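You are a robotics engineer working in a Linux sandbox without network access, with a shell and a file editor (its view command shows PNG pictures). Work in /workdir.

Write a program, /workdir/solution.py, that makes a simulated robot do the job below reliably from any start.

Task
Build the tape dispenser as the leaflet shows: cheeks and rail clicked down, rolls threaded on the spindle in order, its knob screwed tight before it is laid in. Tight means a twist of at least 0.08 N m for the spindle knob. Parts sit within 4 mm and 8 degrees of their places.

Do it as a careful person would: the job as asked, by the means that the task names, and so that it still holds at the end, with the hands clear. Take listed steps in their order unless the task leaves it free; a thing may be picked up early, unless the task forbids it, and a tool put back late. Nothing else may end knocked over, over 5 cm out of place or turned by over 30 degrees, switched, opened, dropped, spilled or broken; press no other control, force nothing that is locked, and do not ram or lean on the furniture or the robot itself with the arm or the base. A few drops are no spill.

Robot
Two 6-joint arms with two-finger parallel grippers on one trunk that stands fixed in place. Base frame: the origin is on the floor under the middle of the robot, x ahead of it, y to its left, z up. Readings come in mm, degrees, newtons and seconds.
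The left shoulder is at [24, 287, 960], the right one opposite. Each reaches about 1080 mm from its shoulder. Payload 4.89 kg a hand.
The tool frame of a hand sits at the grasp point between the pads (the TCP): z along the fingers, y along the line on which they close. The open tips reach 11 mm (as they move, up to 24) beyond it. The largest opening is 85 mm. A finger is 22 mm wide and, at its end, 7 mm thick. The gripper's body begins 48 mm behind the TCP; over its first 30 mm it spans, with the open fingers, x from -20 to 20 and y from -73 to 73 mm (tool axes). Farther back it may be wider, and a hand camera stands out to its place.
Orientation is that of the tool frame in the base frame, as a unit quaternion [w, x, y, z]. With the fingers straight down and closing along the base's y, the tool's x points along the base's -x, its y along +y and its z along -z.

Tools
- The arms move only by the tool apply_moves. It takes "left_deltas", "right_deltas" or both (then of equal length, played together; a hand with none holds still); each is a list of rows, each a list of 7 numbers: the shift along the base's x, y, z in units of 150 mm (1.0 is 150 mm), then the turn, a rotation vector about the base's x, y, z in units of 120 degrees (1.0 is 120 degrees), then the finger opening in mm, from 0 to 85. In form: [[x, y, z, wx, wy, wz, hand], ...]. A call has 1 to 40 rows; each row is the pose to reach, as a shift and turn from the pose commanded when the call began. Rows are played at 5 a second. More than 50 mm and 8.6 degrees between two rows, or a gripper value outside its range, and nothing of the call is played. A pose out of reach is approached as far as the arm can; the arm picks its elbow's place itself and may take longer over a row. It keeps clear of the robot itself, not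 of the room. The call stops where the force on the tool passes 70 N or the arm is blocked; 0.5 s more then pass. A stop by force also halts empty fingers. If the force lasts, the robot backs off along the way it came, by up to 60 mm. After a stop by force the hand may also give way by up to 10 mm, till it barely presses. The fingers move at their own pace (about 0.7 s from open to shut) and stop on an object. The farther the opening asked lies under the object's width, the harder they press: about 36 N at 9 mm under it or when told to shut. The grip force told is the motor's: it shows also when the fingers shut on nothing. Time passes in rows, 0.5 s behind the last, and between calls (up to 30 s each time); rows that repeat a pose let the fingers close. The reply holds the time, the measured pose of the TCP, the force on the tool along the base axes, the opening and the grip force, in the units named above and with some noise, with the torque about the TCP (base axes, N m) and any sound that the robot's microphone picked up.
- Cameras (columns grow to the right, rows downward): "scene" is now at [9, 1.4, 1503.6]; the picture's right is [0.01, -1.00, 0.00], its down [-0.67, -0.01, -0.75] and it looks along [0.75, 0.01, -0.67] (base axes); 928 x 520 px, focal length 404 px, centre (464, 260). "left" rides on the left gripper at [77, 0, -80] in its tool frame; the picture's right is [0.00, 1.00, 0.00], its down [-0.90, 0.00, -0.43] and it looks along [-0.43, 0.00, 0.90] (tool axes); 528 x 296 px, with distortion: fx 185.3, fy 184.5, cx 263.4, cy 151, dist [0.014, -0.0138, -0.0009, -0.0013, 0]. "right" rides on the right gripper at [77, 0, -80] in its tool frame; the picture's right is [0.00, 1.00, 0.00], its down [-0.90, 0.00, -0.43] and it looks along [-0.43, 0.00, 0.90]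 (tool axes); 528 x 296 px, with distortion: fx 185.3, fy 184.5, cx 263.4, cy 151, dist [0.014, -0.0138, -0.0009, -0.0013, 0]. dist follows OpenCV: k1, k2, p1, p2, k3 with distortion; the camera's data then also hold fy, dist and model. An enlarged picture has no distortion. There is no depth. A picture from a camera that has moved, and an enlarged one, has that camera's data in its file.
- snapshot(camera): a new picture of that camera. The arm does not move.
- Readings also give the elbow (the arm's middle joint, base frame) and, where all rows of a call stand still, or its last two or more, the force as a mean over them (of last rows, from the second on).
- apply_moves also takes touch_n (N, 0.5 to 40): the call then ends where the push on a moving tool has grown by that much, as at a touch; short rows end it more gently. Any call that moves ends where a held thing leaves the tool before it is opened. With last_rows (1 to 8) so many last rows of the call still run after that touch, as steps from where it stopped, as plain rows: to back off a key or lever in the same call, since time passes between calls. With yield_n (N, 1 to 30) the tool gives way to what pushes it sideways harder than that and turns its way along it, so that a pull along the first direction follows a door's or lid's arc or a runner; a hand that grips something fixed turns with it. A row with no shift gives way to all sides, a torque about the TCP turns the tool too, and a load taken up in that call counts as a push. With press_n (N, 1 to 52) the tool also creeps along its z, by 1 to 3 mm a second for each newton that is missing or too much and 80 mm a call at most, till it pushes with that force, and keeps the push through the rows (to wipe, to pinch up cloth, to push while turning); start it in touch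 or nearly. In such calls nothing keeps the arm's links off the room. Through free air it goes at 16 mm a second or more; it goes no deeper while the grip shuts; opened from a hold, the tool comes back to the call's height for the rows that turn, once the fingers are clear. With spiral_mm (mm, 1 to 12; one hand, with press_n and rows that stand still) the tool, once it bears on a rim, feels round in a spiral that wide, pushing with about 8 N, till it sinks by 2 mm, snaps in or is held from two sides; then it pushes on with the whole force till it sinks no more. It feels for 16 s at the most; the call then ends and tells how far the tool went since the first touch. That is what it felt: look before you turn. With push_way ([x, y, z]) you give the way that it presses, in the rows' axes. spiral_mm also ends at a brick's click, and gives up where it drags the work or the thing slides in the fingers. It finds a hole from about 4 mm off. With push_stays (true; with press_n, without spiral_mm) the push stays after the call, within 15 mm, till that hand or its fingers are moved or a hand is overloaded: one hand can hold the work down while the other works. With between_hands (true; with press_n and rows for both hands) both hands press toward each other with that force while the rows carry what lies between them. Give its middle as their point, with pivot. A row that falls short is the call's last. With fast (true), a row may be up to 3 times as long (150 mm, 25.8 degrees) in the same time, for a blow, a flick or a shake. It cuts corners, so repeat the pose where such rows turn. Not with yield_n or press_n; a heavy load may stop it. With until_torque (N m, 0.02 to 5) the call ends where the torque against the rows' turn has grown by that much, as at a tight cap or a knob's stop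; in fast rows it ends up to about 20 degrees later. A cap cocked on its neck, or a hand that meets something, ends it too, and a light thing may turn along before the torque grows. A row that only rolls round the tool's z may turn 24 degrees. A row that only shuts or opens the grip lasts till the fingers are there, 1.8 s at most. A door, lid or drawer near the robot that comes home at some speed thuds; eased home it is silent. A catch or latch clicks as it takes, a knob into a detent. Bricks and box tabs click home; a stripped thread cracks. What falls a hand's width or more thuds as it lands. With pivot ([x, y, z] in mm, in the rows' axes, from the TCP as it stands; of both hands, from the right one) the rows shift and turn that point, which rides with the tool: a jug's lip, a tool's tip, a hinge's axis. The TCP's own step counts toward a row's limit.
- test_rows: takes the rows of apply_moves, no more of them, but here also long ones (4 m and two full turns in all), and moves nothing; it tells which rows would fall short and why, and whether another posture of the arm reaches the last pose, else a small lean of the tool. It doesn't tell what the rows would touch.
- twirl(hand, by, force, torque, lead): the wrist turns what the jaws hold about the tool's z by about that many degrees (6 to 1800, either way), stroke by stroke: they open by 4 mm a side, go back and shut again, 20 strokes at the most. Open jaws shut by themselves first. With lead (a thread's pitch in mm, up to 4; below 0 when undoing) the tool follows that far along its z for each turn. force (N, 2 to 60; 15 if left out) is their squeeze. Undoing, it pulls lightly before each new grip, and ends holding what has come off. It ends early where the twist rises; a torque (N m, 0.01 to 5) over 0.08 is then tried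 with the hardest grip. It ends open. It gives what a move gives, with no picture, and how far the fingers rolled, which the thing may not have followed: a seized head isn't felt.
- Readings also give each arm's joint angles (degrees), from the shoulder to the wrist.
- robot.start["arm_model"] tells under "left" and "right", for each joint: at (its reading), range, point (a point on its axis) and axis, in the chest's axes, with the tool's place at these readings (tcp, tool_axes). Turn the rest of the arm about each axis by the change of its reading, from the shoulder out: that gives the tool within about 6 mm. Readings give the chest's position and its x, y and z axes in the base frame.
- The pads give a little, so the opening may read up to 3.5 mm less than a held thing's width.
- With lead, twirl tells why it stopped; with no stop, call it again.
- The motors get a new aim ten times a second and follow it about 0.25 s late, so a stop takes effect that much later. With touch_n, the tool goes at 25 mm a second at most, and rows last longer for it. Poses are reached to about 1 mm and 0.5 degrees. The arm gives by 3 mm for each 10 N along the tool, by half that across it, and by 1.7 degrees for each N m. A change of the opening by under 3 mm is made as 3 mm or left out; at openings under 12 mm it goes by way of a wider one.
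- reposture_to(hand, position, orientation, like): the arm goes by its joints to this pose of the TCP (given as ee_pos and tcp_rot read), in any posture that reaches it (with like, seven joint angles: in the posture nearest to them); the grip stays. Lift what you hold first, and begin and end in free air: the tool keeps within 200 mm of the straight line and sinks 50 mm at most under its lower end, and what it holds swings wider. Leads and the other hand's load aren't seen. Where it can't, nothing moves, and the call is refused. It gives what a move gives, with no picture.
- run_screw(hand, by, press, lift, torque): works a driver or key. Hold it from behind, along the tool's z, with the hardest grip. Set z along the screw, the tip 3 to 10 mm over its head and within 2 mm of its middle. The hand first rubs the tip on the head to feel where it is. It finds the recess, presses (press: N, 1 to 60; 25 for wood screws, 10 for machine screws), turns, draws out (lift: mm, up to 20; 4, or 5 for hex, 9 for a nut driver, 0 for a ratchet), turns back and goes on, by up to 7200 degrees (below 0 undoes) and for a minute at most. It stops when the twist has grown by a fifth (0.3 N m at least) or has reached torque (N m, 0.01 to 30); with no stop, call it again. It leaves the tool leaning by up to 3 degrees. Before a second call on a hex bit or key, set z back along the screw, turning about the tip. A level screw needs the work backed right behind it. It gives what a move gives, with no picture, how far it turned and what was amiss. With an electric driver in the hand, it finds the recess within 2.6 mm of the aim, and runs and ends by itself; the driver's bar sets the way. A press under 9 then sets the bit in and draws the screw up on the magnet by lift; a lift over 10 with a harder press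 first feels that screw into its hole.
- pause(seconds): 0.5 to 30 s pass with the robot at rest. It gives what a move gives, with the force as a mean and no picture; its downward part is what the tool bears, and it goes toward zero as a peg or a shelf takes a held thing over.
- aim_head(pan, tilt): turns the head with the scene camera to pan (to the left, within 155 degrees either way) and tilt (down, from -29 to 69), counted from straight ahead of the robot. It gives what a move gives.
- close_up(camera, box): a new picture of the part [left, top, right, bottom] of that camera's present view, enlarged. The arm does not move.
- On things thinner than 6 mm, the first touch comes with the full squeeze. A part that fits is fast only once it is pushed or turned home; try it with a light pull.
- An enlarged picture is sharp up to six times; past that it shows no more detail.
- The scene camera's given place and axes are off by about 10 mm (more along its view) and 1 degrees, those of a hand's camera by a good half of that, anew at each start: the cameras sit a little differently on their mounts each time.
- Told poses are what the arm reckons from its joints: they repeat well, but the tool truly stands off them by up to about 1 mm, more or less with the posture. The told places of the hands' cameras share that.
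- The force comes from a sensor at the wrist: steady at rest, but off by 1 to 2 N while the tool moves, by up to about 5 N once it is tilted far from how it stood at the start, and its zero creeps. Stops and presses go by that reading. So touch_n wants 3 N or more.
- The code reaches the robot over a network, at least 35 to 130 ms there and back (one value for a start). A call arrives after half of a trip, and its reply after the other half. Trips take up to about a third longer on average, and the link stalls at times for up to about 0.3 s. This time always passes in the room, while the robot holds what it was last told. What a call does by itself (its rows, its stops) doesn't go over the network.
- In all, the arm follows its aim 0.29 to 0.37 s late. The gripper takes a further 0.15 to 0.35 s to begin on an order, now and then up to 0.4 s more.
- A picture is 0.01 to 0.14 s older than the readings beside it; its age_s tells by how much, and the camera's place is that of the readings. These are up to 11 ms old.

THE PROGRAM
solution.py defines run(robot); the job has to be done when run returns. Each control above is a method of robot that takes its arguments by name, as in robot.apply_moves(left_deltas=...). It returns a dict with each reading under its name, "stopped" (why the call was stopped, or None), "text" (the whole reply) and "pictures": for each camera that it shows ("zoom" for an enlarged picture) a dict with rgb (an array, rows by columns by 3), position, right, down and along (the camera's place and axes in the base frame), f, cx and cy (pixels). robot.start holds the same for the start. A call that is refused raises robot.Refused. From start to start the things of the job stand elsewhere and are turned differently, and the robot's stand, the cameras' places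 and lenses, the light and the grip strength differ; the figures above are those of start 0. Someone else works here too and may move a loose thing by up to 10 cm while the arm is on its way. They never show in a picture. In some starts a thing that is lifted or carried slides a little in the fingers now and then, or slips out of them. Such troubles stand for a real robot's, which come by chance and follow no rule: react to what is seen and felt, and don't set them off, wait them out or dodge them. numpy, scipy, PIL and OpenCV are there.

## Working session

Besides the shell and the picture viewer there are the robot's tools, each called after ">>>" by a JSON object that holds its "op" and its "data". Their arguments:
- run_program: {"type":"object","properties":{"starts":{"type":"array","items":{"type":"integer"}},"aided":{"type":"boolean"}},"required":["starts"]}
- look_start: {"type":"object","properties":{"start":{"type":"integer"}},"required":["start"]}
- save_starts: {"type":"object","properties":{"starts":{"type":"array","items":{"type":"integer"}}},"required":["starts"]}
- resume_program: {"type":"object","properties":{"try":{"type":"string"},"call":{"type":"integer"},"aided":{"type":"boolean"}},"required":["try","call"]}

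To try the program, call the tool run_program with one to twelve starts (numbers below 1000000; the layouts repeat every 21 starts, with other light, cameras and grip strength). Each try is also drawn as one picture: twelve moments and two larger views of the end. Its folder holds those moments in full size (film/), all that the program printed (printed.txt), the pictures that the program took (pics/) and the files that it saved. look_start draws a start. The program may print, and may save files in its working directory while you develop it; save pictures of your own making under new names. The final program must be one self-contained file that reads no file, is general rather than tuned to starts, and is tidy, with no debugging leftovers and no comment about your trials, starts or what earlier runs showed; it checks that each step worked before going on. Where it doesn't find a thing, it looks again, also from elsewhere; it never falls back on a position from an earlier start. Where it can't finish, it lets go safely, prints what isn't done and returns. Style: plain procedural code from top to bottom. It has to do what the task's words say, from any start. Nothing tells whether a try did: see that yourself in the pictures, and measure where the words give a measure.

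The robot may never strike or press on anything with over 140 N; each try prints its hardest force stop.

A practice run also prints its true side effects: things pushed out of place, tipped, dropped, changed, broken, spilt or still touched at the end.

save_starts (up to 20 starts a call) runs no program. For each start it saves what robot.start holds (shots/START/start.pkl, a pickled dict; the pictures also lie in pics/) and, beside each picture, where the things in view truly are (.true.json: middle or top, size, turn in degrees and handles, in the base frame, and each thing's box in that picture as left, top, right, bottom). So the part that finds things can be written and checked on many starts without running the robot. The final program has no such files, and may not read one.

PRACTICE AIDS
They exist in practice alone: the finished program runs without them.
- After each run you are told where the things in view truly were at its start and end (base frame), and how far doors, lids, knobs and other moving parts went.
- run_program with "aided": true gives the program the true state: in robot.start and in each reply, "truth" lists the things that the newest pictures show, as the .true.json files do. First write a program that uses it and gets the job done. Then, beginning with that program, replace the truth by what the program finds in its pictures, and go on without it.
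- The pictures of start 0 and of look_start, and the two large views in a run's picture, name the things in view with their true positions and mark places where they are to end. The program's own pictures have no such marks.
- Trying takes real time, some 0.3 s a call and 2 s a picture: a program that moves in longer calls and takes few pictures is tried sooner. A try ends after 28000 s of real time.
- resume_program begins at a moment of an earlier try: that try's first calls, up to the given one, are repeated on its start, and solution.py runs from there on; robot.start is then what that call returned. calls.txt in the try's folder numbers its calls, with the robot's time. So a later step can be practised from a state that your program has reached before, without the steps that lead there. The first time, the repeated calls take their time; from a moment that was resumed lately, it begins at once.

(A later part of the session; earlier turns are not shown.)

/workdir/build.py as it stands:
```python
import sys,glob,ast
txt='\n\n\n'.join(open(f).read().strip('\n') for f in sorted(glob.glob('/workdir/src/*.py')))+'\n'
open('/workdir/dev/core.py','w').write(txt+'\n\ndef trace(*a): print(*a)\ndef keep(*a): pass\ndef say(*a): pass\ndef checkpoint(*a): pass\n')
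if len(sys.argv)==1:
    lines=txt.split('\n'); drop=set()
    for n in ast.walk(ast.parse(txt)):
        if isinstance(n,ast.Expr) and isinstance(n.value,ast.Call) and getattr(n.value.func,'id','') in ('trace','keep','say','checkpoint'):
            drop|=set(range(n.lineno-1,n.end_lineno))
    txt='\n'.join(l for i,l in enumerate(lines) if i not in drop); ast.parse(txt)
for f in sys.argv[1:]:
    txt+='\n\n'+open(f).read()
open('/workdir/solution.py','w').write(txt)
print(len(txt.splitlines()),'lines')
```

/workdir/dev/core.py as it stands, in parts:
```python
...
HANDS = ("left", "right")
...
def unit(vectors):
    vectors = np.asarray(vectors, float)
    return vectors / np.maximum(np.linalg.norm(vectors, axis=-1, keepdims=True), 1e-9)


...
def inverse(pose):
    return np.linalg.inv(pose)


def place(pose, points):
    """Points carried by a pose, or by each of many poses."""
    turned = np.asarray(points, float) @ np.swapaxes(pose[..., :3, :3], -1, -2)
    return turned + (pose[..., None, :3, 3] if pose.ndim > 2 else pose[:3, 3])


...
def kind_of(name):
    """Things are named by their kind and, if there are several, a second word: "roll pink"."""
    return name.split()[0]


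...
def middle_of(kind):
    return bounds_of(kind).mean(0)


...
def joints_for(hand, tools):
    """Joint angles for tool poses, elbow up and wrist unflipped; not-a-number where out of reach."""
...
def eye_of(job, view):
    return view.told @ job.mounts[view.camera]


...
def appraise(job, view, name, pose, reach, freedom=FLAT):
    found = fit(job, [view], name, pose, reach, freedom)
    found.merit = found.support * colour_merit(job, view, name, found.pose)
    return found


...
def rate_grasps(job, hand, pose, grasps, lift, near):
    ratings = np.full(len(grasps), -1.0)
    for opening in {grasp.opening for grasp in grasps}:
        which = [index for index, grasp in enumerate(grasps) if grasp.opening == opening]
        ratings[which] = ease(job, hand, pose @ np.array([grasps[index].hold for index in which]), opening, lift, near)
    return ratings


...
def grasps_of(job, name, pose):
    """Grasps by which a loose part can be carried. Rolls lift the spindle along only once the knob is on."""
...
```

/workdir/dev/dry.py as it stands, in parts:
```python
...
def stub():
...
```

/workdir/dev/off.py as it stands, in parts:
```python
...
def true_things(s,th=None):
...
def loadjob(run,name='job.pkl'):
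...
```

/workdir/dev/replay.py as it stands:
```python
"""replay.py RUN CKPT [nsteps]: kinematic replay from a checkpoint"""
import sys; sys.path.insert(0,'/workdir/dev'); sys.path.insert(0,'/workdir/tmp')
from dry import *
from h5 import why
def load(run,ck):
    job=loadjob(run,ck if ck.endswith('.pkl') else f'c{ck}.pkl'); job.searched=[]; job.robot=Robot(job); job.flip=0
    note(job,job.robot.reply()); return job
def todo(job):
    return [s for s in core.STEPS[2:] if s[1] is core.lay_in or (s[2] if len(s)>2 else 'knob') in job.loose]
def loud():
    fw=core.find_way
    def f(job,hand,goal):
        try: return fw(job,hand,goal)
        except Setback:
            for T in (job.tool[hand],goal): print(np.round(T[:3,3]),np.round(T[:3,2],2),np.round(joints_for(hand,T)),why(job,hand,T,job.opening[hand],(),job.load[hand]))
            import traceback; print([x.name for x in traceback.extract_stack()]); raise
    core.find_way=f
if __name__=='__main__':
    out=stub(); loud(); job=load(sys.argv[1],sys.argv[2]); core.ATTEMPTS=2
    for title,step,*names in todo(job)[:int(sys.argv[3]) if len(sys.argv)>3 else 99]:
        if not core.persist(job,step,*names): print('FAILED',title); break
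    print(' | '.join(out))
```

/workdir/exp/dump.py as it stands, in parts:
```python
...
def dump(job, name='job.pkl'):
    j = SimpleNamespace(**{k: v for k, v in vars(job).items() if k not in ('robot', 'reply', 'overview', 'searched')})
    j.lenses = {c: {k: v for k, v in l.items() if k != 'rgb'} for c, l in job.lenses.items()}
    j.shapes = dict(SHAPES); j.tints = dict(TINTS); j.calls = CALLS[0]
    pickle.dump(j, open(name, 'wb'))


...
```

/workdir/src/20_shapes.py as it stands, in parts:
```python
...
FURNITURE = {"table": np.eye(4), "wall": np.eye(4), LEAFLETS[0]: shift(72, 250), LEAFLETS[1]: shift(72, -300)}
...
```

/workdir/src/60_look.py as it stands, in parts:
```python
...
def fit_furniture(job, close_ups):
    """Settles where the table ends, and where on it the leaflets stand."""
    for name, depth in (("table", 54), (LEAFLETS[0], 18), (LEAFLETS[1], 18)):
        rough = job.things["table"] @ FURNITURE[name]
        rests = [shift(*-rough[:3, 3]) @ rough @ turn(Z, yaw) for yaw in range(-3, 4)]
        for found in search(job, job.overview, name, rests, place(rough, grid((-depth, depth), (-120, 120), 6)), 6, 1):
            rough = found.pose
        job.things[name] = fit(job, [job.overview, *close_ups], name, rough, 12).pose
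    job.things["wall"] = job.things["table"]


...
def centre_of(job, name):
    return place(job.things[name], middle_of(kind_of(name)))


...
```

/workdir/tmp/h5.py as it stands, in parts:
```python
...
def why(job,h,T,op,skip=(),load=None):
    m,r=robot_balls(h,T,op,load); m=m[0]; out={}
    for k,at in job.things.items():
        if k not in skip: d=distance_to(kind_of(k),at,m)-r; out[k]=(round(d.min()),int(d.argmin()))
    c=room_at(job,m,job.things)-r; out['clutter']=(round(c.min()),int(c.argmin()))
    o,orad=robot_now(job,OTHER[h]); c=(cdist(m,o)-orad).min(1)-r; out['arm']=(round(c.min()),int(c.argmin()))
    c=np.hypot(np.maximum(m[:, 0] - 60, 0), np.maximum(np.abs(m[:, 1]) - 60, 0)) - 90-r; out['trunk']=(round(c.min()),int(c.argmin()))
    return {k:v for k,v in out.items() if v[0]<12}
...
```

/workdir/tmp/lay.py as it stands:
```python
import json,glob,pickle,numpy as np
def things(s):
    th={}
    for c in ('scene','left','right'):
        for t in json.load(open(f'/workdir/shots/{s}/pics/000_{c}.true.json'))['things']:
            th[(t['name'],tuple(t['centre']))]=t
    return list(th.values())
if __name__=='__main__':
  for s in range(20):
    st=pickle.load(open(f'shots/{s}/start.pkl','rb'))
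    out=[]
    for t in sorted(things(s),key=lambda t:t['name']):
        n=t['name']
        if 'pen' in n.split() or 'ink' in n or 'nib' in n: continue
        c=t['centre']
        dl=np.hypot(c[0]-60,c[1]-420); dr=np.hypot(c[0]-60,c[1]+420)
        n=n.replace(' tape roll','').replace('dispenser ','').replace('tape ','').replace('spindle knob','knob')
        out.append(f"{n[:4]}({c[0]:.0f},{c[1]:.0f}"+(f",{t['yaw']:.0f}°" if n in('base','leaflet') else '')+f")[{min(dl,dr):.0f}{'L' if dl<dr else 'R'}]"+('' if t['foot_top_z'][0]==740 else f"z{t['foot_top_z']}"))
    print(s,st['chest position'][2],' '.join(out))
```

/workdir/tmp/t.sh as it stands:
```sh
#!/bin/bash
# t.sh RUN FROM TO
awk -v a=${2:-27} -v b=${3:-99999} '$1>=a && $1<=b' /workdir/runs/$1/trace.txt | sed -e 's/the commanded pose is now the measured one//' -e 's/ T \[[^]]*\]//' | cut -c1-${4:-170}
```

View /workdir/tmp/m.png

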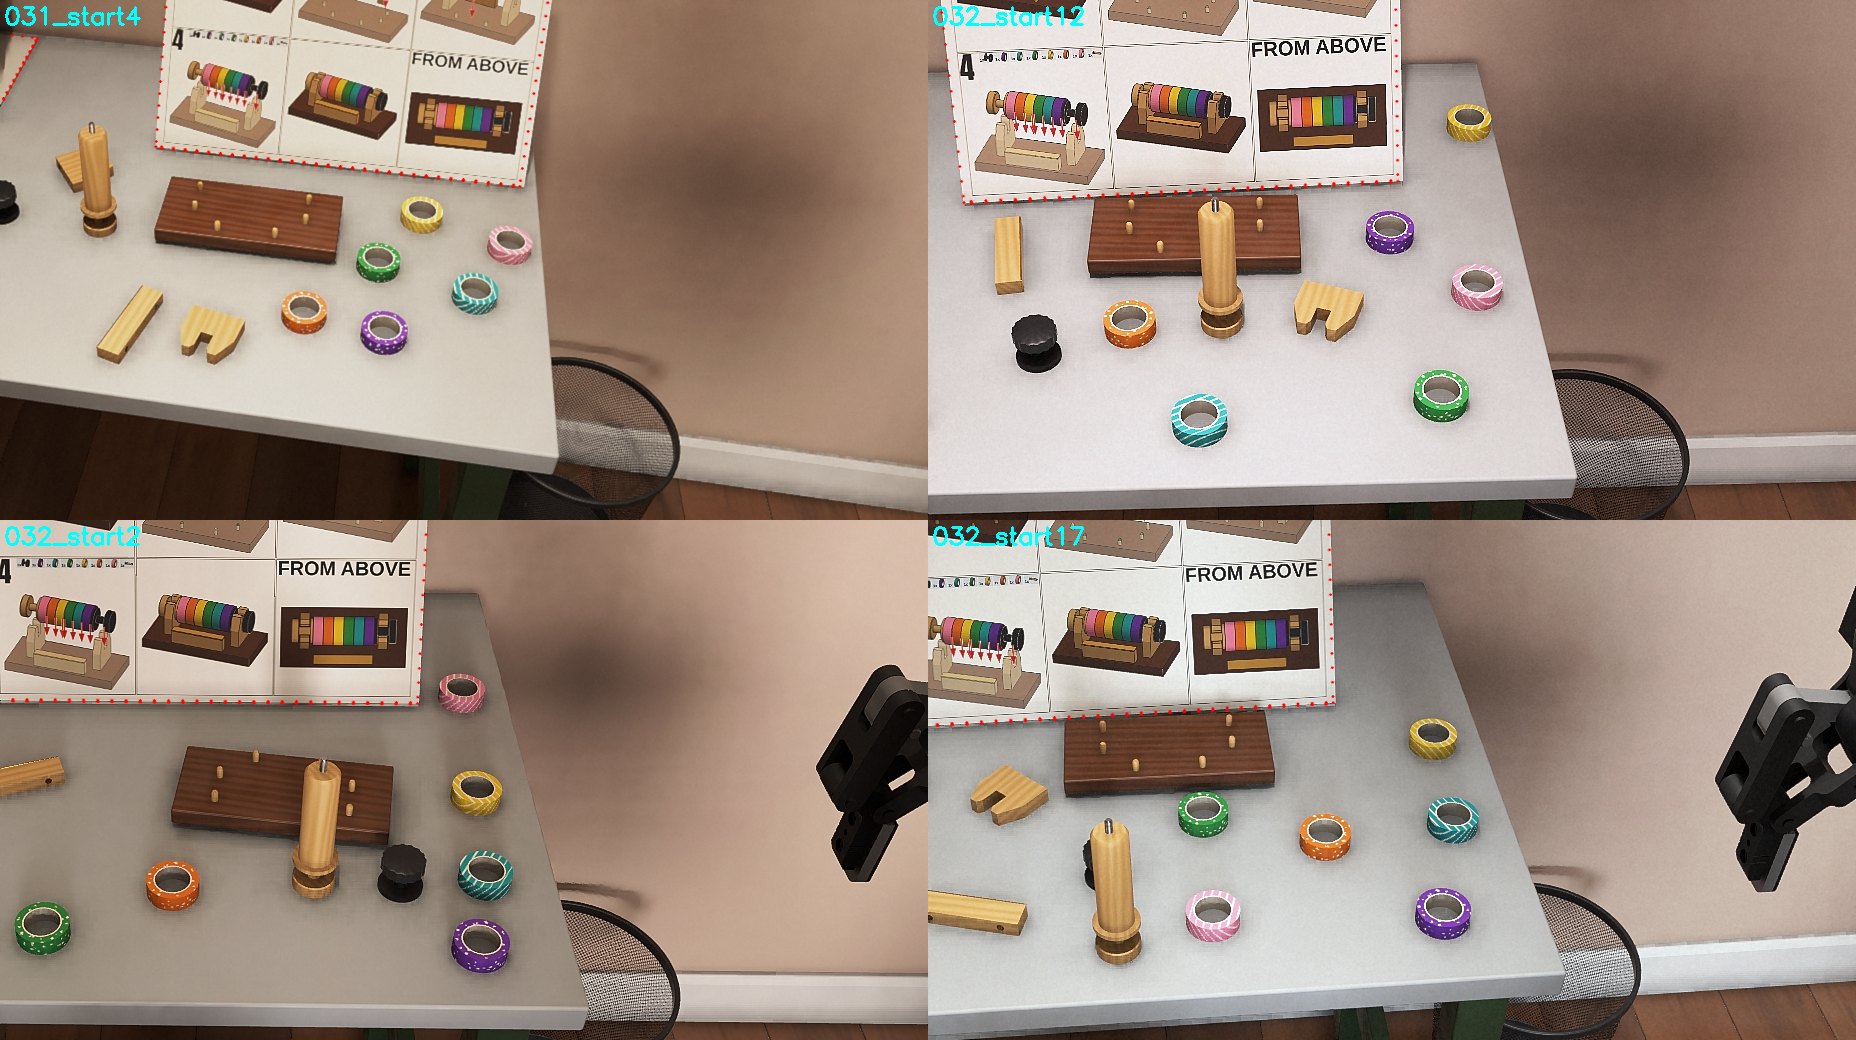

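```bash
cd /workdir; sed -i 's/for yaw in range(-3, 4)\]/for yaw in range(-4, 5)]/' src/60_look.py; python build.py exp/dump.py; cat tmp/h5.py | head -30; cat dev/dry.py; cat > tmp/b8.py <<'E'
import sys; sys.path.insert(0,'/workdir/dev')
from replay import *
out=stub(); job=load('032_start2','67')
th,_,cl=pickle.load(open('/workdir/tmp/r_032_start2.pkl','rb'))
for upd in (0,1):
    if upd:
        for n in FURNITURE: job.things[n]=th[n]
        job.clutter=cl
    name='cheek two'; pose=job.things[name]
    print(place(inverse(job.things['table']),centre_of(job,name)).round(), (inverse(job.things['table'])@pose)[:3,:3].round(2).tolist())
    for cr in (False,True):
        job.cramped=cr
        gs=grasps_of(job,name,pose)
        for hand in HANDS:
            r=rate_grasps(job,hand,pose,gs,30,(name,'table','base'))
            print(cr,hand,len(gs),np.sort(r)[::-1][:5].round(2))
            for i in np.argsort(-r)[:2]:
                T=pose@gs[i].hold
                print('  ',gs[i].tilt,gs[i].width,joints_for(hand,T).round(),why(job,hand,T,gs[i].opening,(name,'table'),None))
E
OMP_NUM_THREADS=1 python tmp/b8.py
```

```text
2314 lines
import sys; sys.path.insert(0,'/workdir/dev')
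from dry import *
def why(job,h,T,op,skip=(),load=None):
    m,r=robot_balls(h,T,op,load); m=m[0]; out={}
    for k,at in job.things.items():
        if k not in skip: d=distance_to(kind_of(k),at,m)-r; out[k]=(round(d.min()),int(d.argmin()))
    c=room_at(job,m,job.things)-r; out['clutter']=(round(c.min()),int(c.argmin()))
    o,orad=robot_now(job,OTHER[h]); c=(cdist(m,o)-orad).min(1)-r; out['arm']=(round(c.min()),int(c.argmin()))
    c=np.hypot(np.maximum(m[:, 0] - 60, 0), np.maximum(np.abs(m[:, 1]) - 60, 0)) - 90-r; out['trunk']=(round(c.min()),int(c.argmin()))
    return {k:v for k,v in out.items() if v[0]<12}
if __name__=='__main__':
  for s,n in ((2,'cheek one'),(8,'rail')):
    job=scene(s); job.setbacks=2; pose=job.things[n]; print(s,np.round(mid(n,pose)),round(yaw_of(pose)))
    g=grasps_of(job,n,pose)
    for h in HANDS:
        r=rate_grasps(job,h,pose,g,30,(n,'table','base'))
        for i in np.argsort(-r)[:4]:
            if r[i]>-1.5: print(h,round(r[i],2),g[i].tilt,g[i].width,np.round(g[i].hold[:3,3]),round(joint_room(joints_for(h,pose@g[i].hold))[0]),why(job,h,pose@g[i].hold,g[i].width+18,(n,'table')))
  out=stub(); job=scene(4); job.flip=1
  import core
  fw=core.find_way
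  def f(job,hand,goal):
    try: return fw(job,hand,goal)
    except Setback:
        for T in (job.tool[hand],goal): print(np.round(T[:3,3]),np.round(T[:3,2],2),np.round(joints_for(hand,T)),why(job,hand,T,job.opening[hand],(),job.load[hand]))
        import traceback; print([x.name for x in traceback.extract_stack()]); raise SystemExit
  core.find_way=f
  for t,step,*a in STEPS[:4]: step(job,*a); core.take_stock(job)
"""kinematic dry run: perfect robot, truth for vision"""
import sys; sys.path.insert(0,'/workdir/dev')
from off import *
import core, copy
class Robot:
    class Refused(Exception): pass
    def __init__(s,job): s.job=job; s.rows=0; s.fz=0; s.width={h:0 for h in HANDS}
    def reply(s,**k):
        j=s.job; r={'stopped':None,'text':'','time_s':s.rows/5}
        for h in HANDS:
            q=Rotation.from_matrix(j.tool[h][:3,:3]).as_quat()
            r.update({h+'_ee_pos':j.tool[h][:3,3],h+'_tcp_rot':[q[3],*q[:3]],h+'_finger_gap':max(j.asked[h],s.width[h]),h+'_finger_force':0,h+'_contact_force':[0,0,0]})
        r.update(k); return r
    def pause(s,seconds): return s.reply()
    def twirl(s,hand,**k):
        s.job.asked[hand]=52; return s.reply(stopped='torque asked',**{'fingers rolled':2160})
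    def apply_moves(s,left_deltas=None,right_deltas=None,**k):
        h='left' if left_deltas else 'right'; rows=np.array(left_deltas or right_deltas); s.rows+=len(rows)+3
        assert len(rows)<=40
        d=np.diff(np.vstack([np.zeros(7),rows]),axis=0); assert np.linalg.norm(d[:,:3],axis=1).max()*150<50.01
        T=s.job.tool[h]; Ts=np.array([shift(*(T[:3,3]+r[:3]*150))@turn(r[3:6]*120)@shift(*-T[:3,3])@T for r in rows])
        assert apart(np.concatenate([[T],Ts[:-1]]),Ts)[1].max()<8.6
        jr=joint_room(joints_for(h,Ts)).min()
        if jr<-3: print('   !! joint room',h,round(jr))
        s.job.tool[h]=Ts[-1]
        if s.job.asked[h]>s.width[h]: s.width[h]=0
        return s.reply()
base0=loadjob('017_start0')
def scene(s,jit=0):
    job=SimpleNamespace(tool={h:arm_at(h,PARKED)[0][0] for h in HANDS},opening={h:85. for h in HANDS},asked={h:85. for h in HANDS},load={h:None for h in HANDS},
        things={},clutter=base0.clutter,mounts={c:np.eye(4) for c in PICTURE_SIZE},lenses=base0.lenses,loose=list(PARTS),seats={},last_seen={},searched=[],log=[],headroom=0.0,setbacks=0,cramped=False,clicks=0,girth=0.,knob_turns=0.,chance=np.random.default_rng(0),done=[])
    if s==19: j=loadjob('017_start19'); job.things=dict(j.things); job.clutter=j.clutter
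    else:
        T=true_table(s)@shift(-8,0,0); t=true_things(s); job.things={'table':T,'wall':T,'leaflet one':T@shift(70,-297,0),'leaflet two':T@shift(78,255,0)}
        job.things.update({{'cheek 1':'cheek one','cheek 2':'cheek two'}.get(k,k):v for k,v in t.items()})
        try: j=loadjob(f'017_start{s}'); job.things.update({n:j.things[n] for n in LEAFLETS})
        except FileNotFoundError: pass
    job.robot=Robot(job); note(job,job.robot.reply()); return job
def stub():
    core.look_again=lambda job,hand,name:0
    core.find_in=lambda job,view,name:0
    core.look_at_load=lambda job,hand:None
    core.say=lambda *a:None
    core.close_up=lambda job,c,p:whole_view(job,c)
    core.fit=lambda job,v,n,pose,*a:SimpleNamespace(pose=pose,support=1)
    def ts(job):
        for h in HANDS: park(job,h)
    core.take_stock=ts
    so=core.shut_on
    def shut(job,hand,name,grasp): job.robot.width[hand]=grasp.width; so(job,hand,name,grasp)
    core.shut_on=shut
    def lower(job,hand,goal): glide(job,hand,tool_for(job,hand,goal)); return 0
    core.lower=lower
    ft=core.feel_to
    def feel(job,hand,tool,touch): ft(job,hand,tool,touch); return touch==4
    core.feel_to=feel
    core.find_again=lambda job,name,*a:SimpleNamespace(pose=job.things[name])
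    fz=[0]
    def uf(job,hand): fz[0]-=3; return fz[0]
    core.upward_force=uf; core.bear=lambda *a:None; core.press=lambda job,*a,**k:setattr(job,"clicks",1)
    rh=core.rail_holes_down
    class Seen(Exception): pass
    def holes(job):
        def fi(*a): raise Seen
        core.find_in=fi
        try: return rh(job)
        except Seen:
            if job.flip and job.things['rail'][2,2]<.5: job.things['rail']=job.things['rail']@shift(z=24)@turn(Y,180); job.flip=0
            for h in HANDS: park(job,h)
            return True
        finally: core.find_in=lambda job,view,name:0
    core.rail_holes_down=holes
    out=[]
    def pr(*a):
        t=' '.join(map(str,a))
        if t.startswith(('move','Setback','drag')): print('   ',t,flush=True)
        elif t.startswith(('cheek','rail','roll','knob l','knob r','lay')): out.append(t.replace('roll ','').replace('left','L').replace('right','R').replace('cheek ',''))
    core.trace=pr; return out
if __name__=='__main__':
    out=stub(); S0=dict(SHAPES); core.ATTEMPTS=3
    for a in sys.argv[1:]:
        s=int(a.rstrip('f')); SHAPES.update(S0); skin.cache_clear(); bounds_of.cache_clear(); out.clear()
        job=scene(s); job.flip=a.endswith('f'); t0=time.time(); ok=True; print(a)
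        for title,step,*names in core.STEPS[1:]:
            ok=core.persist(job,step,*names)
            if not ok: print('    FAILED',title); break
        print('   ','OK' if ok else '--',round(time.time()-t0),'s cpu',round(job.robot.rows/5),'s |',' | '.join(o for o in out if float(o.split()[-1])<0.5),flush=True)
[123. -48.   7.] [[-0.99, -0.0, 0.14], [0.14, -0.0, 0.99], [-0.0, 1.0, 0.0]]
False left 54 [-0.06 -0.15 -0.16 -0.17 -0.21]
   -15 52 [[  1.  82.  14. 111.  88.  -7.]] {'leaflet two': (-8, 87)}
   15 52 [[  1.  82.  14. 111.  88. 173.]] {'leaflet two': (-8, 59)}
False right 54 [-4.95 -4.95 -4.95 -4.95 -4.95]
   -60 54 [[ 18.  nan  nan  nan  39. -45.]] {'leaflet two': (-37, 100)}
   -45 54 [[ 20.  nan  nan  nan  51. -53.]] {'leaflet two': (-27, 100)}
True left 288 [-0.01 -0.06 -0.15 -0.15 -0.15]
   -21 52 [[  1.  73.  36. 130.  87.  -7.]] {'leaflet two': (-2, 75)}
   -15 52 [[  1.  82.  14. 111.  88.  -7.]] {'leaflet two': (-8, 87)}
True right 288 [-4.95 -4.95 -4.95 -4.95 -4.95]
   -60 54 [[ 18.  nan  nan  nan  39. -45.]] {'leaflet two': (-37, 100)}
   -45 54 [[ 20.  nan  nan  nan  51. -53.]] {'leaflet two': (-27, 100)}
[124. -48.   7.] [[-0.99, -0.0, 0.14], [0.14, -0.0, 0.99], [-0.0, 1.0, 0.0]]
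False left 54 [-0.06 -0.15 -0.16 -0.17 -0.21]
   -15 52 [[  1.  82.  14. 111.  88.  -7.]] {'leaflet two': (-10, 75)}
   15 52 [[  1.  82.  14. 111.  88. 173.]] {'leaflet two': (-10, 53)}
False right 54 [-4.95 -4.95 -4.95 -4.95 -4.95]
   -60 54 [[ 18.  nan  nan  nan  39. -45.]] {'leaflet two': (-36, 100)}
   -45 54 [[ 20.  nan  nan  nan  51. -53.]] {'leaflet two': (-26, 100)}
True left 288 [ 0.1  -0.06 -0.15 -0.15 -0.15]
   -21 52 [[  1.  73.  36. 130.  87.  -7.]] {'leaflet two': (-1, 75)}
   -15 52 [[  1.  82.  14. 111.  88.  -7.]] {'leaflet two': (-10, 75)}
True right 288 [-4.95 -4.95 -4.95 -4.95 -4.95]
   -60 54 [[ 18.  nan  nan  nan  39. -45.]] {'leaflet two': (-36, 100)}
   -45 54 [[ 20.  nan  nan  nan  51. -53.]] {'leaflet two': (-26, 100)}
```

```bash
cd /workdir; cat > tmp/b8.py <<'E'
import sys; sys.path.insert(0,'/workdir/dev')
from replay import *
out=stub(); job=load('032_start2','67')
th,_,cl=pickle.load(open('/workdir/tmp/r_032_start2.pkl','rb'))
for n in FURNITURE: job.things[n]=th[n]
job.clutter=cl
name='cheek two'; pose=job.things[name]
job.cramped=True
gs=grasps_of(job,name,pose)
hand='left'
r=rate_grasps(job,hand,pose,gs,30,(name,'table','base'))
for i in np.argsort(-r)[:22]:
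    T=pose@gs[i].hold
    print(round(r[i],2),gs[i].tilt,gs[i].width,gs[i].opening,gs[i].hold[:3,3].round(),joints_for(hand,T).round(),why(job,hand,T,gs[i].opening,(name,),None))
E
OMP_NUM_THREADS=1 python tmp/b8.py
```

```text
0.1 -21 52 59 [28. 18. 26.] [[  1.  73.  36. 130.  87.  -7.]] {'table': (4, 10), 'leaflet two': (-1, 75)}
-0.06 -15 52 70.0 [16. 17. 26.] [[  1.  82.  14. 111.  88.  -7.]] {'table': (7, 10), 'leaflet two': (-10, 75)}
-0.15 14 52 59 [26. 17. 26.] [[  1.  79.  21. 114.  88. 173.]] {'table': (4, 0), 'leaflet two': (-4, 53)}
-0.15 21 52 59 [28. 18. 26.] [[  1.  73.  36. 130.  87. 173.]] {'table': (4, 0), 'leaflet two': (-1, 53)}
-0.15 14 52 59 [21. 17. 26.] [[  1.  81.  16. 111.  88. 173.]] {'table': (4, 0), 'leaflet two': (-7, 53)}
-0.15 21 52 59 [23. 18. 26.] [[  1.  74.  33. 129.  87. 173.]] {'table': (4, 0), 'leaflet two': (-5, 53)}
-0.15 15 52 70.0 [16. 17. 26.] [[  1.  82.  14. 111.  88. 173.]] {'table': (7, 0), 'leaflet two': (-10, 53)}
-0.15 21 52 59 [17. 18. 26.] [[  1.  76.  30. 127.  87. 173.]] {'table': (4, 0), 'leaflet two': (-8, 53)}
-0.15 28 52 59 [29. 17. 26.] [[  0.  71.  45. 144.  86. 173.]] {'table': (4, 0), 'leaflet two': (2, 53), 'clutter': (1, 121)}
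-0.16 28 52 59 [24. 17. 26.] [[  0.  71.  43. 143.  86. 173.]] {'table': (4, 0), 'leaflet two': (-2, 53), 'clutter': (2, 121)}
-0.16 28 52 59 [18. 17. 26.] [[  0.  73.  41. 141.  86. 173.]] {'table': (4, 0), 'leaflet two': (-7, 53), 'clutter': (3, 121)}
-0.16 30 52 70.0 [18. 17. 26.] [[  0.  72.  43. 145.  86. 173.]] {'table': (6, 0), 'leaflet two': (-4, 53), 'clutter': (-5, 121)}
-0.17 35 52 59 [30. 17. 26.] [[  0.  70.  52. 156.  85. 173.]] {'table': (4, 0), 'leaflet two': (4, 34), 'clutter': (-26, 121)}
-0.17 28 52 59 [-8. 17. 26.] [[  1.  78.  29. 135.  86. 173.]] {'table': (4, 0), 'leaflet two': (-10, 42)}
-0.17 -14 52 59 [26. 17. 26.] [[  1.  79.  21. 114.  88.  -7.]] {'table': (4, 10), 'leaflet two': (-4, 75)}
-0.17 35 52 59 [25. 17. 26.] [[  0.  70.  50. 155.  85. 173.]] {'table': (4, 0), 'leaflet two': (0, 53), 'clutter': (-26, 121)}
-0.17 28 52 59 [-14.  17.  26.] [[  1.  80.  25. 133.  87. 173.]] {'table': (4, 0), 'leaflet two': (-10, 50)}
-0.17 30 52 70.0 [-8. 17. 26.] [[  1.  77.  32. 139.  86. 173.]] {'table': (6, 0), 'leaflet two': (-8, 56), 'clutter': (4, 121)}
-0.17 28 52 59 [-19.  17.  26.] [[  1.  82.  21. 131.  87. 173.]] {'table': (4, 0), 'leaflet two': (-8, 41)}
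-0.17 35 52 59 [19. 17. 26.] [[  0.  71.  48. 154.  85. 173.]] {'table': (4, 0), 'leaflet two': (-5, 53), 'clutter': (-26, 121)}
-0.18 35 52 59 [-7. 17. 26.] [[  0.  76.  38. 149.  86. 174.]] {'table': (4, 0), 'leaflet two': (-9, 42), 'clutter': (-19, 121)}
-0.19 35 52 59 [-13.  17.  26.] [[  0.  77.  35. 147.  86. 174.]] {'table': (4, 0), 'leaflet two': (-7, 42), 'clutter': (-16, 121)}
```

```bash
cd /workdir; cat > tmp/b9.py <<'E'
import sys; sys.path.insert(0,'/workdir/dev')
from off import *
import core
core.trace=lambda *a:None
rows=[]
for d in sys.argv[2:]:
    s=int(d.split('start')[1]); tr=true_things(s)
    for f in sorted(glob.glob(f'/workdir/runs/{d}/v*.pkl')):
        e=pickle.load(open(f,'rb')).extra
        if e['by']!='find_in': continue
        j=loadjob(d,f.split('/')[-1]); e=j.extra; v=e['view']; name=e['name']; j.things[name]=e['before']; k=kind_of(name)
        m=place(e['before'],middle_of(k)); ray=m-eye_of(j,v)[:3,3]; el=np.degrees(np.arcsin(-unit(ray)[2]))
        loc=appraise(j,v,name,e['before'],4)
        o=(lambda T: T[:2,3]) if k in('base','spindle') else (lambda T: place(T,middle_of(k))[:2])
        cand=[o(T) for n,T in tr.items() if kind_of(n)==k and (k!='roll' or n==name)]
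        t=min(cand,key=lambda c:np.linalg.norm(c-o(e['before'])))
        rows.append(dict(run=d,f=f.split('/')[-1],name=name,el=el,dist=np.linalg.norm(ray),dirn=unit(ray[:2]),before=o(e['before'])-t,after=o(e['after'])-t,loc=o(loc.pose)-t,support=loc.support,merit=loc.merit,n=sum(len(x.local) for x in loc.sightings),load=any(j.load.values()),cam=v.camera))
pickle.dump(rows,open(sys.argv[1],'wb'))
E
(OMP_NUM_THREADS=1 python tmp/b9.py tmp/ra.pkl 032_start0 032_start1 032_start12 031_start6 & OMP_NUM_THREADS=1 python tmp/b9.py tmp/rb.pkl 032_start13 032_start17 031_start4 032_start2 031_start8; wait); python - <<'E'
import pickle,numpy as np
R=pickle.load(open('/workdir/tmp/ra.pkl','rb'))+pickle.load(open('/workdir/tmp/rb.pkl','rb'))
print(len(R))
n=np.linalg.norm
for r in R:
    if n(r['after']-r['before'])>2.5 or r['support']<.45 or n(r['after']-r['loc'])>1:
        print(r['run'][2:],r['f'][1:5],r['name'],'L' if r['load'] else '','el%2.0f d%3.0f'%(r['el'],r['dist']),'s%.2f m%.2f n%d'%(r['support'],r['merit'],r['n']),r['before'].round(1),r['loc'].round(1),r['after'].round(1))
for lo,hi in ((0,25),(25,35),(35,50),(50,65),(65,90)):
    S=[r for r in R if lo<=r['el']<hi and n(r['before'])<4 and r['name'] not in('base','spindle')]
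    if S: print(lo,hi,len(S),'before %.2f'%np.sqrt(np.mean([n(r['before'])**2 for r in S])),'along %.2f across %.2f'%(np.sqrt(np.mean([(r['after']@r['dirn'])**2 for r in S])),np.sqrt(np.mean([np.cross(np.append(r['after'],0),np.append(r['dirn'],0))[2]**2 for r in S]))))
E
```

```text
347
2_start0 0034 spindle  el67 d124 s0.41 m0.32 n315 [-0.7  0.8] [-1.   1.1] [-1.   1.1]
2_start0 0048 base  el22 d150 s0.42 m0.32 n393 [-0.6  0. ] [2.1 0.6] [2.1 0.6]
2_start0 0192 spindle  el67 d124 s0.42 m0.33 n315 [ 78.3 194.3] [ 77.7 194.1] [ 77.7 194.1]
2_start0 0206 roll pink  el 8 d119 s0.53 m0.27 n265 [1.  0.9] [4.7 2.4] [3.2 1.6]
2_start0 0226 roll orange  el24 d125 s0.56 m0.36 n265 [ 0.7 -0.2] [ 3.1 -1.6] [ 3.1 -1.6]
2_start0 0232 spindle L el52 d177 s0.42 m0.32 n424 [ 20.  193.1] [ 17.6 192.6] [ 17.6 192.6]
2_start0 0245 roll yellow  el 8 d120 s0.48 m0.42 n265 [0.5 0.6] [1.4 6.4] [1.4 6.4]
2_start0 0294 spindle L el89 d216 s0.56 m0.00 n169 [ 14.7 191.3] [ 14.4 193.6] [ 20.4 177.6]
2_start0 0301 spindle L el73 d226 s0.21 m0.10 n570 [ 20.4 177.6] [ 20.1 179.6] [ 14.2 193.4]
2_start0 0308 spindle L el88 d217 s0.22 m0.00 n166 [ 14.2 193.4] [ 15.7 190.1] [ 14.2 193.4]
2_start1 0074 cheek two  el49 d207 s0.68 m0.49 n194 [0.1 1.9] [ 1.6 -1.1] [ 1.6 -1.1]
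2_start1 0090 base L el55 d199 s0.42 m0.32 n491 [-1.4 -0.9] [ 0.1 -0.2] [ 0.1 -0.2]
2_start1 0131 base L el59 d150 s0.45 m0.38 n483 [-0.3 -1. ] [ 0.5 -2.5] [ 0.5 -2.5]
2_start1 0153 roll pink  el71 d198 s0.43 m0.41 n288 [3.7 1.1] [-0.6 -1. ] [-0.6 -1. ]
2_start1 0155 roll pink  el86 d135 s0.38 m0.35 n263 [-0.6 -1. ] [-0.8 -1.3] [-0.8 -1.3]
2_start1 0160 spindle L el87 d222 s0.50 m0.39 n130 [-2.7  0.2] [-0.3 -0.7] [-0.3 -0.7]
2_start1 0262 roll purple  el22 d193 s0.58 m0.56 n266 [-0.6 -0.1] [-2.4  3.8] [-2.4  3.8]
2_start1 0264 roll purple  el 8 d128 s0.50 m0.41 n265 [-2.4  3.8] [-5.9 20.1] [-5.9 20.1]
2_start1 0301 spindle L el-6 d190 s0.36 m0.09 n652 [0.4 1. ] [-4.1 -3.5] [0.1 5.3]
2_start1 0303 spindle L el-21 d123 s0.38 m0.10 n680 [0.1 5.3] [-3.3 -1.7] [-3.3 -1.7]
2_start1 0310 spindle L el79 d213 s0.52 m0.28 n673 [-3.3 -1.7] [-0.9 -0.3] [-0.9 -0.3]
2_start1 0338 base L el27 d144 s0.38 m0.34 n355 [-0.3 -1.4] [-0.4 -1.5] [-0.4 -1.5]
2_start1 0347 spindle  el70 d428 s0.50 m0.18 n774 [ 213.3 -228.2] [ 213.1 -225.4] [ 213.1 -225.4]
2_start12 0052 base L el83 d185 s0.53 m0.49 n251 [ 0.5 -0.1] [-0.8 -0.5] [-0.9 -1.6]
2_start12 0065 base  el75 d213 s0.44 m0.37 n226 [-0.9 -1.6] [ 0.5 -2.1] [-1.2 -2.1]
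2_start12 0089 base L el69 d153 s0.47 m0.40 n422 [-1.2 -2.1] [ 0.7 -0.1] [ 0.7 -0.1]
2_start12 0165 roll pink  el84 d199 s0.36 m0.30 n272 [ 0.  -1.3] [-0.6 -0.7] [-0.6 -0.7]
2_start12 0167 roll pink  el83 d135 s0.35 m0.26 n272 [-0.6 -0.7] [-0.5 -2.7] [-0.5 -2.7]
2_start12 0187 roll orange  el26 d117 s0.52 m0.41 n264 [ 0.1 -0.9] [ 0.9 -3.3] [ 0.9 -3.3]
2_start12 0193 spindle L el51 d177 s0.43 m0.34 n425 [-25.5 -58.1] [-25.7 -55.7] [-25.7 -55.7]
2_start12 0204 roll yellow  el23 d196 s0.61 m0.56 n266 [ 2.8 -1.4] [3.8 0.9] [3.8 0.9]
2_start12 0206 roll yellow  el11 d128 s0.60 m0.39 n266 [3.8 0.9] [12.8  2.6] [12.7  2.7]
2_start12 0293 spindle L el-4 d191 s0.43 m0.23 n651 [-24.6 -55.8] [-29.  -56.6] [-29.  -56.6]
2_start12 0295 spindle L el-17 d124 s0.37 m0.15 n769 [-29.  -56.6] [-28.3 -56.6] [-28.3 -56.6]
2_start12 0301 spindle L el82 d197 s0.51 m0.25 n646 [-28.3 -56.6] [-25.8 -54.5] [-25.8 -54.5]
2_start12 0322 spindle  el21 d192 s0.41 m0.25 n814 [-25.8 -54.5] [-26.  -53.8] [-26.  -53.8]
2_start12 0324 spindle  el 6 d127 s0.41 m0.26 n573 [-26.  -53.8] [-25.8 -53.7] [-25.8 -53.7]
2_start12 0363 spindle  el82 d126 s0.36 m0.00 n66 [-106.7   45.1] [-105.6   44.3] [-106.7   45.1]
2_start12 0379 spindle  el83 d125 s0.45 m0.00 n56 [-106.5   44.4] [-106.1   43.7] [-106.1   43.7]
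2_start12 0384 base L el14 d188 s0.38 m0.29 n601 [ 1.3 -1.1] [0.8 1.6] [0.8 1.6]
2_start12 0391 base L el19 d152 s0.40 m0.11 n563 [0.8 1.6] [ 1.2 -0.6] [ 1.2 -0.6]
1_start6 0126 base L el73 d165 s0.42 m0.36 n308 [ 1.1 -1.2] [ 0.2 -0.1] [ 0.2 -0.1]
1_start6 0140 base  el62 d206 s0.48 m0.41 n355 [ 0.2 -0.1] [-1.2 -2.8] [-1.2 -2.8]
1_start6 0200 base L el71 d144 s0.39 m0.32 n414 [-1.2 -2.8] [-0.6 -1.4] [-0.6 -1.4]
1_start6 0214 base  el60 d188 s0.44 m0.35 n459 [-0.6 -1.4] [ 2.2 -0.4] [ 2.2 -0.4]
1_start6 0255 rail  el32 d226 s0.40 m0.39 n140 [ 2.4 -1.8] [1.7 1.3] [-10.2 -11.8]
1_start6 0257 rail  el19 d164 s0.48 m0.35 n140 [-10.2 -11.8] [-12.5 -13.5] [5.2 5.8]
1_start6 0273 base L el56 d144 s0.37 m0.30 n454 [ 2.2 -0.4] [ 1.2 -0.6] [ 1.2 -0.6]
1_start6 0288 base  el59 d170 s0.41 m0.34 n413 [ 1.2 -0.6] [0.6 0.3] [0.6 0.3]
1_start6 0343 spindle  el59 d151 s0.45 m0.25 n336 [ 0.7 -0.3] [ 0.6 -0.5] [ 0.7 -0.5]
2_start13 0227 roll pink  el85 d191 s0.35 m0.30 n275 [-0.1 -0. ] [-0.9  0.7] [-0.9  0.7]
2_start13 0229 roll pink  el81 d127 s0.41 m0.35 n262 [-0.9  0.7] [-0.7  0.9] [-0.7  0.9]
2_start13 0312 roll teal  el52 d179 s0.58 m0.49 n285 [ 1.5 -2.2] [0.9 1.2] [0.9 1.2]
2_start17 0156 rail  el81 d106 s0.45 m0.36 n114 [ 1.1 -0.6] [ 0.3 -0.5] [ 0.3 -0.5]
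2_start17 0203 roll pink  el82 d180 s0.40 m0.24 n287 [1.1 0.4] [ 0.1 -0.5] [ 0.1 -0.5]
2_start17 0205 roll pink  el83 d116 s0.36 m0.25 n263 [ 0.1 -0.5] [-0.  -0.7] [-0.  -0.7]
2_start17 0321 spindle L el-2 d174 s0.39 m0.20 n654 [0.9 0.5] [-3.  -0.6] [3.1 2.9]
2_start17 0323 spindle L el-16 d105 s0.47 m0.23 n594 [3.1 2.9] [-2.   0.4] [-2.   0.4]
1_start4 0051 base L el54 d161 s0.44 m0.37 n389 [0.9 0.6] [ 1.3 -0.8] [ 1.3 -0.8]
1_start4 0086 cheek two  el76 d196 s0.59 m0.46 n188 [71.7 -2.4] [74.2 -4.2] [74.2 -4.2]
1_start4 0142 base L el59 d175 s0.41 m0.34 n566 [ 0.1 -1.3] [1.2 0.2] [1.2 0.2]
1_start4 0202 spindle L el50 d177 s0.43 m0.30 n427 [-0.2 -0.8] [-0.1  0. ] [-0.1  0. ]
1_start4 0295 spindle L el 1 d189 s0.36 m0.19 n650 [ 0.8 -1.1] [4.1 3. ] [4. 3.]
1_start4 0297 spindle L el-13 d123 s0.29 m0.13 n626 [4. 3.] [2.7 1. ] [ 0.6 -3.6]
1_start4 0304 spindle L el71 d211 s0.54 m0.28 n727 [ 0.6 -3.6] [ 1.1 -0.8] [ 1.1 -0.8]
1_start4 0325 spindle  el19 d188 s0.40 m0.24 n827 [ 1.1 -0.8] [ 3.  -0.2] [ 3.  -0.2]
1_start4 0327 spindle  el 4 d127 s0.43 m0.23 n574 [ 3.  -0.2] [2.8 0.1] [2.8 0.1]
1_start8 0085 base L el28 d132 s0.46 m0.32 n465 [-0.5  0.4] [-1.4 -0. ] [ 1.8 -0.3]
1_start8 0099 base  el22 d179 s0.41 m0.31 n422 [ 1.8 -0.3] [1.  0.6] [1.  0.6]
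1_start8 0183 rail  el30 d207 s0.56 m0.51 n192 [-228.5   18. ] [-227.5   21.1] [-227.5   21.1]
1_start8 0222 roll pink  el35 d185 s0.44 m0.32 n276 [-1.1 -0.5] [-3.2 -0.7] [-3.2 -0.7]
1_start8 0224 roll pink  el21 d121 s0.47 m0.29 n264 [-3.2 -0.7] [-5.5  0.2] [-5.6  0.2]
1_start8 0342 spindle L el-5 d197 s0.32 m0.15 n649 [ 1.5 -1.1] [0.3 0.9] [0.3 0.9]
1_start8 0368 spindle L el-5 d197 s0.32 m0.15 n650 [0.3 0.9] [0.4 1. ] [-0.3  2.9]
1_start8 0392 spindle L el-5 d198 s0.33 m0.15 n649 [-0.3  2.9] [0.2 1. ] [-0.   1.6]
1_start8 0416 spindle L el-5 d197 s0.31 m0.14 n650 [-0.   1.6] [0.1 1.1] [0.1 1.1]
0 25 13 before 1.87 along 5.02 across 0.94
25 35 4 before 1.99 along 8.00 across 0.64
35 50 32 before 1.36 along 1.69 across 0.63
50 65 37 before 1.19 along 1.17 across 0.69
65 90 62 before 1.25 along 0.88 across 0.61
```

```bash
cd /workdir; grep -h "in hand" runs/032_*/trace.txt | awk '{k=$4; w=($4=="roll"||$4=="cheek")?$6:$5; print k, w}' | sort -k1,1 -k2,2n | awk '{a[$1]=a[$1]" "$2} END{for(k in a) print k,a[k]}'; tmp/t.sh 032_start0 290 330; tmp/t.sh 032_start12 320 440 | grep -v again; cat tmp/a5.py
```

```text
roll  0.31 0.37 0.4 0.41 0.41 0.41 0.5 0.51 0.53 0.53 0.56 0.56 0.57 0.58 0.59 0.6 0.6 0.6 0.61 0.62 0.62 0.62 0.62 0.62 0.63 0.63 0.64 0.64 0.64 0.64 0.65 0.65 0.65 0.65 0.66 0.66 0.66 0.67 0.68 0.69 0.69 0.69 0.7
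spindle  0.49 0.5 0.5 0.5 0.52 0.53 0.53 0.54 0.55 0.56 0.56
rail  0.51 0.55 0.56 0.57 0.57 0.59 0.6 0.6 0.6 0.64
cheek  0.47 0.51 0.51 0.52 0.52 0.54 0.57 0.57 0.58 0.59 0.59 0.6 0.6 0.61 0.61 0.61 0.61 0.62 0.62 0.62 0.62 0.63 0.64 0.64 0.64 0.65 0.67 0.7
knob  0.53 0.56 0.6
293 in hand roll teal 0.51 44.0 [-0.2  0.6 -0.3  0. ]
294 again spindle left 0.33 0.17
294 look spindle [  5.7 -13.7] 0.17
297 touch True 22.2
300 in hand roll teal 0.41 42.4 [-1.5  0.3 -0.   0.4]
301 again spindle left 0.6 0.53
301 look spindle [-6.2 15.8] 0.53
304 touch False -6.8
307 in hand roll teal 0.41 42.4 [-0.   0.2  0.5  0.4]
308 again spindle left 0.38 0.01
308 Setback the spindle is not where it was < thread_roll bring_down hover_over look_again find_in
312 in hand roll teal 0.4 42.4 [-0.1  0.   0.3  0.3]
314 touch True 12.0
325 candidate spindle 1.15 0.22 0.07 [952. 170. 809.] [0. 0. 1.]
325 candidate spindle 1.15 0.39 0.36 [977. 161. 762.] [0. 1. 0.]
325 candidate spindle 1.15 0.33 0.27 [967. 167. 762.] [0. 1. 0.]
325 candidate spindle 1.0 0.43 0.35 [977. 162. 760.] [-1.   -0.04  0.02]
325 candidate spindle 1.0 0.44 0.34 [977. 162. 760.] [0.99 0.16 0.02]
325 candidate spindle 1.0 0.43 0.33 [977. 162. 760.] [0.69 0.72 0.02]
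325 candidate spindle 1.0 0.28 0.15 [962. 166. 777.] [-0.53  0.75 -0.41]
325 candidate spindle 1.0 0.36 0.26 [967. 168. 761.] [ 0.24 -0.97  0.01]
325 candidate spindle 1.0 0.36 0.25 [967. 168. 761.] [-0.88  0.47  0.02]
326 found spindle [918. 195. 762.] 0.46
326 again base scene 0.48 0.37
326 again spindle scene 0.52 0.44
326 again knob scene 0.55 0.46
326 again roll teal scene 0.13 0.02
326 gone roll teal
326 again roll purple scene 0.65 0.54
326 found roll teal [733. -52. 740.] 0.43
326 move aside roll teal right 15 [737.  -9. 740.] [0. 0. 1.]
329 again roll teal right 0.55 0.42
329 look roll teal [1. 0.] 0.42
320 cradle [[36.5, -142.6, 138.7], [-82.0, -142.6, 20.2]]
320 lay in right -45 0.51
322 look spindle [-0.3  0.8] 0.25
324 look spindle [0.3 0. ] 0.26
328 in hand spindle 0.52 43.2 [-0.8  0.3 -2.2  0.6]
329 look base [0.3 0.6] 0.45
332 touch True 32.1
335 in hand spindle 0.54 43.2 [-0.1  0.1 -0.4 -0.1]
336 look base [ 0.1 -0.8] 0.36
339 touch True 33.0
342 in hand spindle 0.56 43.2 [ 0.1  0.3 -0.8 -0.6]
343 look base [ 0.1 -0.2] 0.4
346 touch True 34.0
347 Setback the spindle does not go into its place < lay_in bring_down
351 in hand spindle 0.5 43.2 [ 1.5 -0.2  0.2 -0.1]
353 touch True 0.1
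359 cradle [[36.5, -224.5, 40.4], [-82.0, -224.5, -78.1]]
359 lay in right 45 0.83
361 look spindle [-0.7  0.8] 0.4
374 candidate spindle 1.15 0.49 0.45 [686.  82. 817.] [0. 0. 1.]
374 candidate spindle 1.15 0.28 0.15 [703.  97. 817.] [0. 0. 1.]
374 candidate spindle 1.15 0.32 0.21 [754. 143. 760.] [0. 1. 0.]
374 candidate spindle 1.15 0.29 0.12 [749. 155. 760.] [0. 1. 0.]
374 candidate spindle 1.0 0.52 0.43 [687.  82. 816.] [ 0.02 -0.    1.  ]
374 candidate spindle 1.0 0.52 0.38 [687.  82. 816.] [-0.01  0.01  1.  ]
374 candidate spindle 1.0 0.52 0.43 [687.  82. 816.] [0.   0.02 1.  ]
374 candidate spindle 1.0 0.43 0.35 [687.  82. 831.] [-0.  0.  1.]
374 candidate spindle 1.0 0.45 0.36 [687.  82. 801.] [-0.01  0.    1.  ]
374 candidate spindle 1.0 0.27 0.18 [680.  74. 812.] [ 0.41  0.14 -0.9 ]
375 found spindle [686.  82. 738.] 0.3
375 cradle [[36.5, -225.0, 38.4], [-82.0, -225.0, -80.1]]
375 lay in right 30 0.64
377 look spindle [-0.  -1.8] 0.0
379 look spindle [ 0.4 -0.7] 0.0
383 in hand spindle 0.53 42.8 [ 2.7  0.3 -1.9 -1.1]
384 look base [-0.5  2.7] 0.29
387 touch True 33.8
390 in hand spindle 0.5 42.8 [ 0.2  0.2 -0.3 -0.3]
391 look base [ 0.5 -2.2] 0.11
394 touch True 3.7
398 look base [-0.7  2.4] 0.31
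401 look spindle [0.9 0.1] 0.24
401 cradle [[-0.0, 1.9, 2.3], [-0.0, 1.5, 2.3]]
401 ===== lay the spindle in robot time 1193.1 cpu 297
403 ===== end robot time 1200.6 cpu 297
import sys; sys.path.insert(0,'/workdir/dev')
from off import *
np.set_printoptions(suppress=True,precision=1,linewidth=200)
for f in sorted(glob.glob('/workdir/runs/03[01]*/v*.pkl')):
    j=pickle.load(open(f,'rb'))
    if j.extra['by']!='look_at_load': continue
    if kind_of(j.extra['name']) not in sys.argv[1:]: continue
    run,fn=f.split('/')[-2:]
    job=loadjob(run,fn); v=job.extra['view']; name=job.extra['name']; pose=job.extra['before']; tool=job.tool[v.camera]
    pad=tool@shift(z=tip_reach(job.opening[v.camera])-6)
    out=[]; rs=[slide_of(job,v.camera,[v],reach) for reach in (3,6,10,15)]; b=max(r[0] for r in rs)
    for w,p in rs:
        d=inverse(pad)@p@inverse(pose)@pad; m,s=step_between(np.eye(4),d)
        out.append('%s%.2f(%4.1f %4.1f %5.1f)'%('*' if w==b else ' ',w,m[0],m[2],s[1]))
    print(run[4:].replace('start',''),fn[2:5],name[:5],' '.join(out))
```

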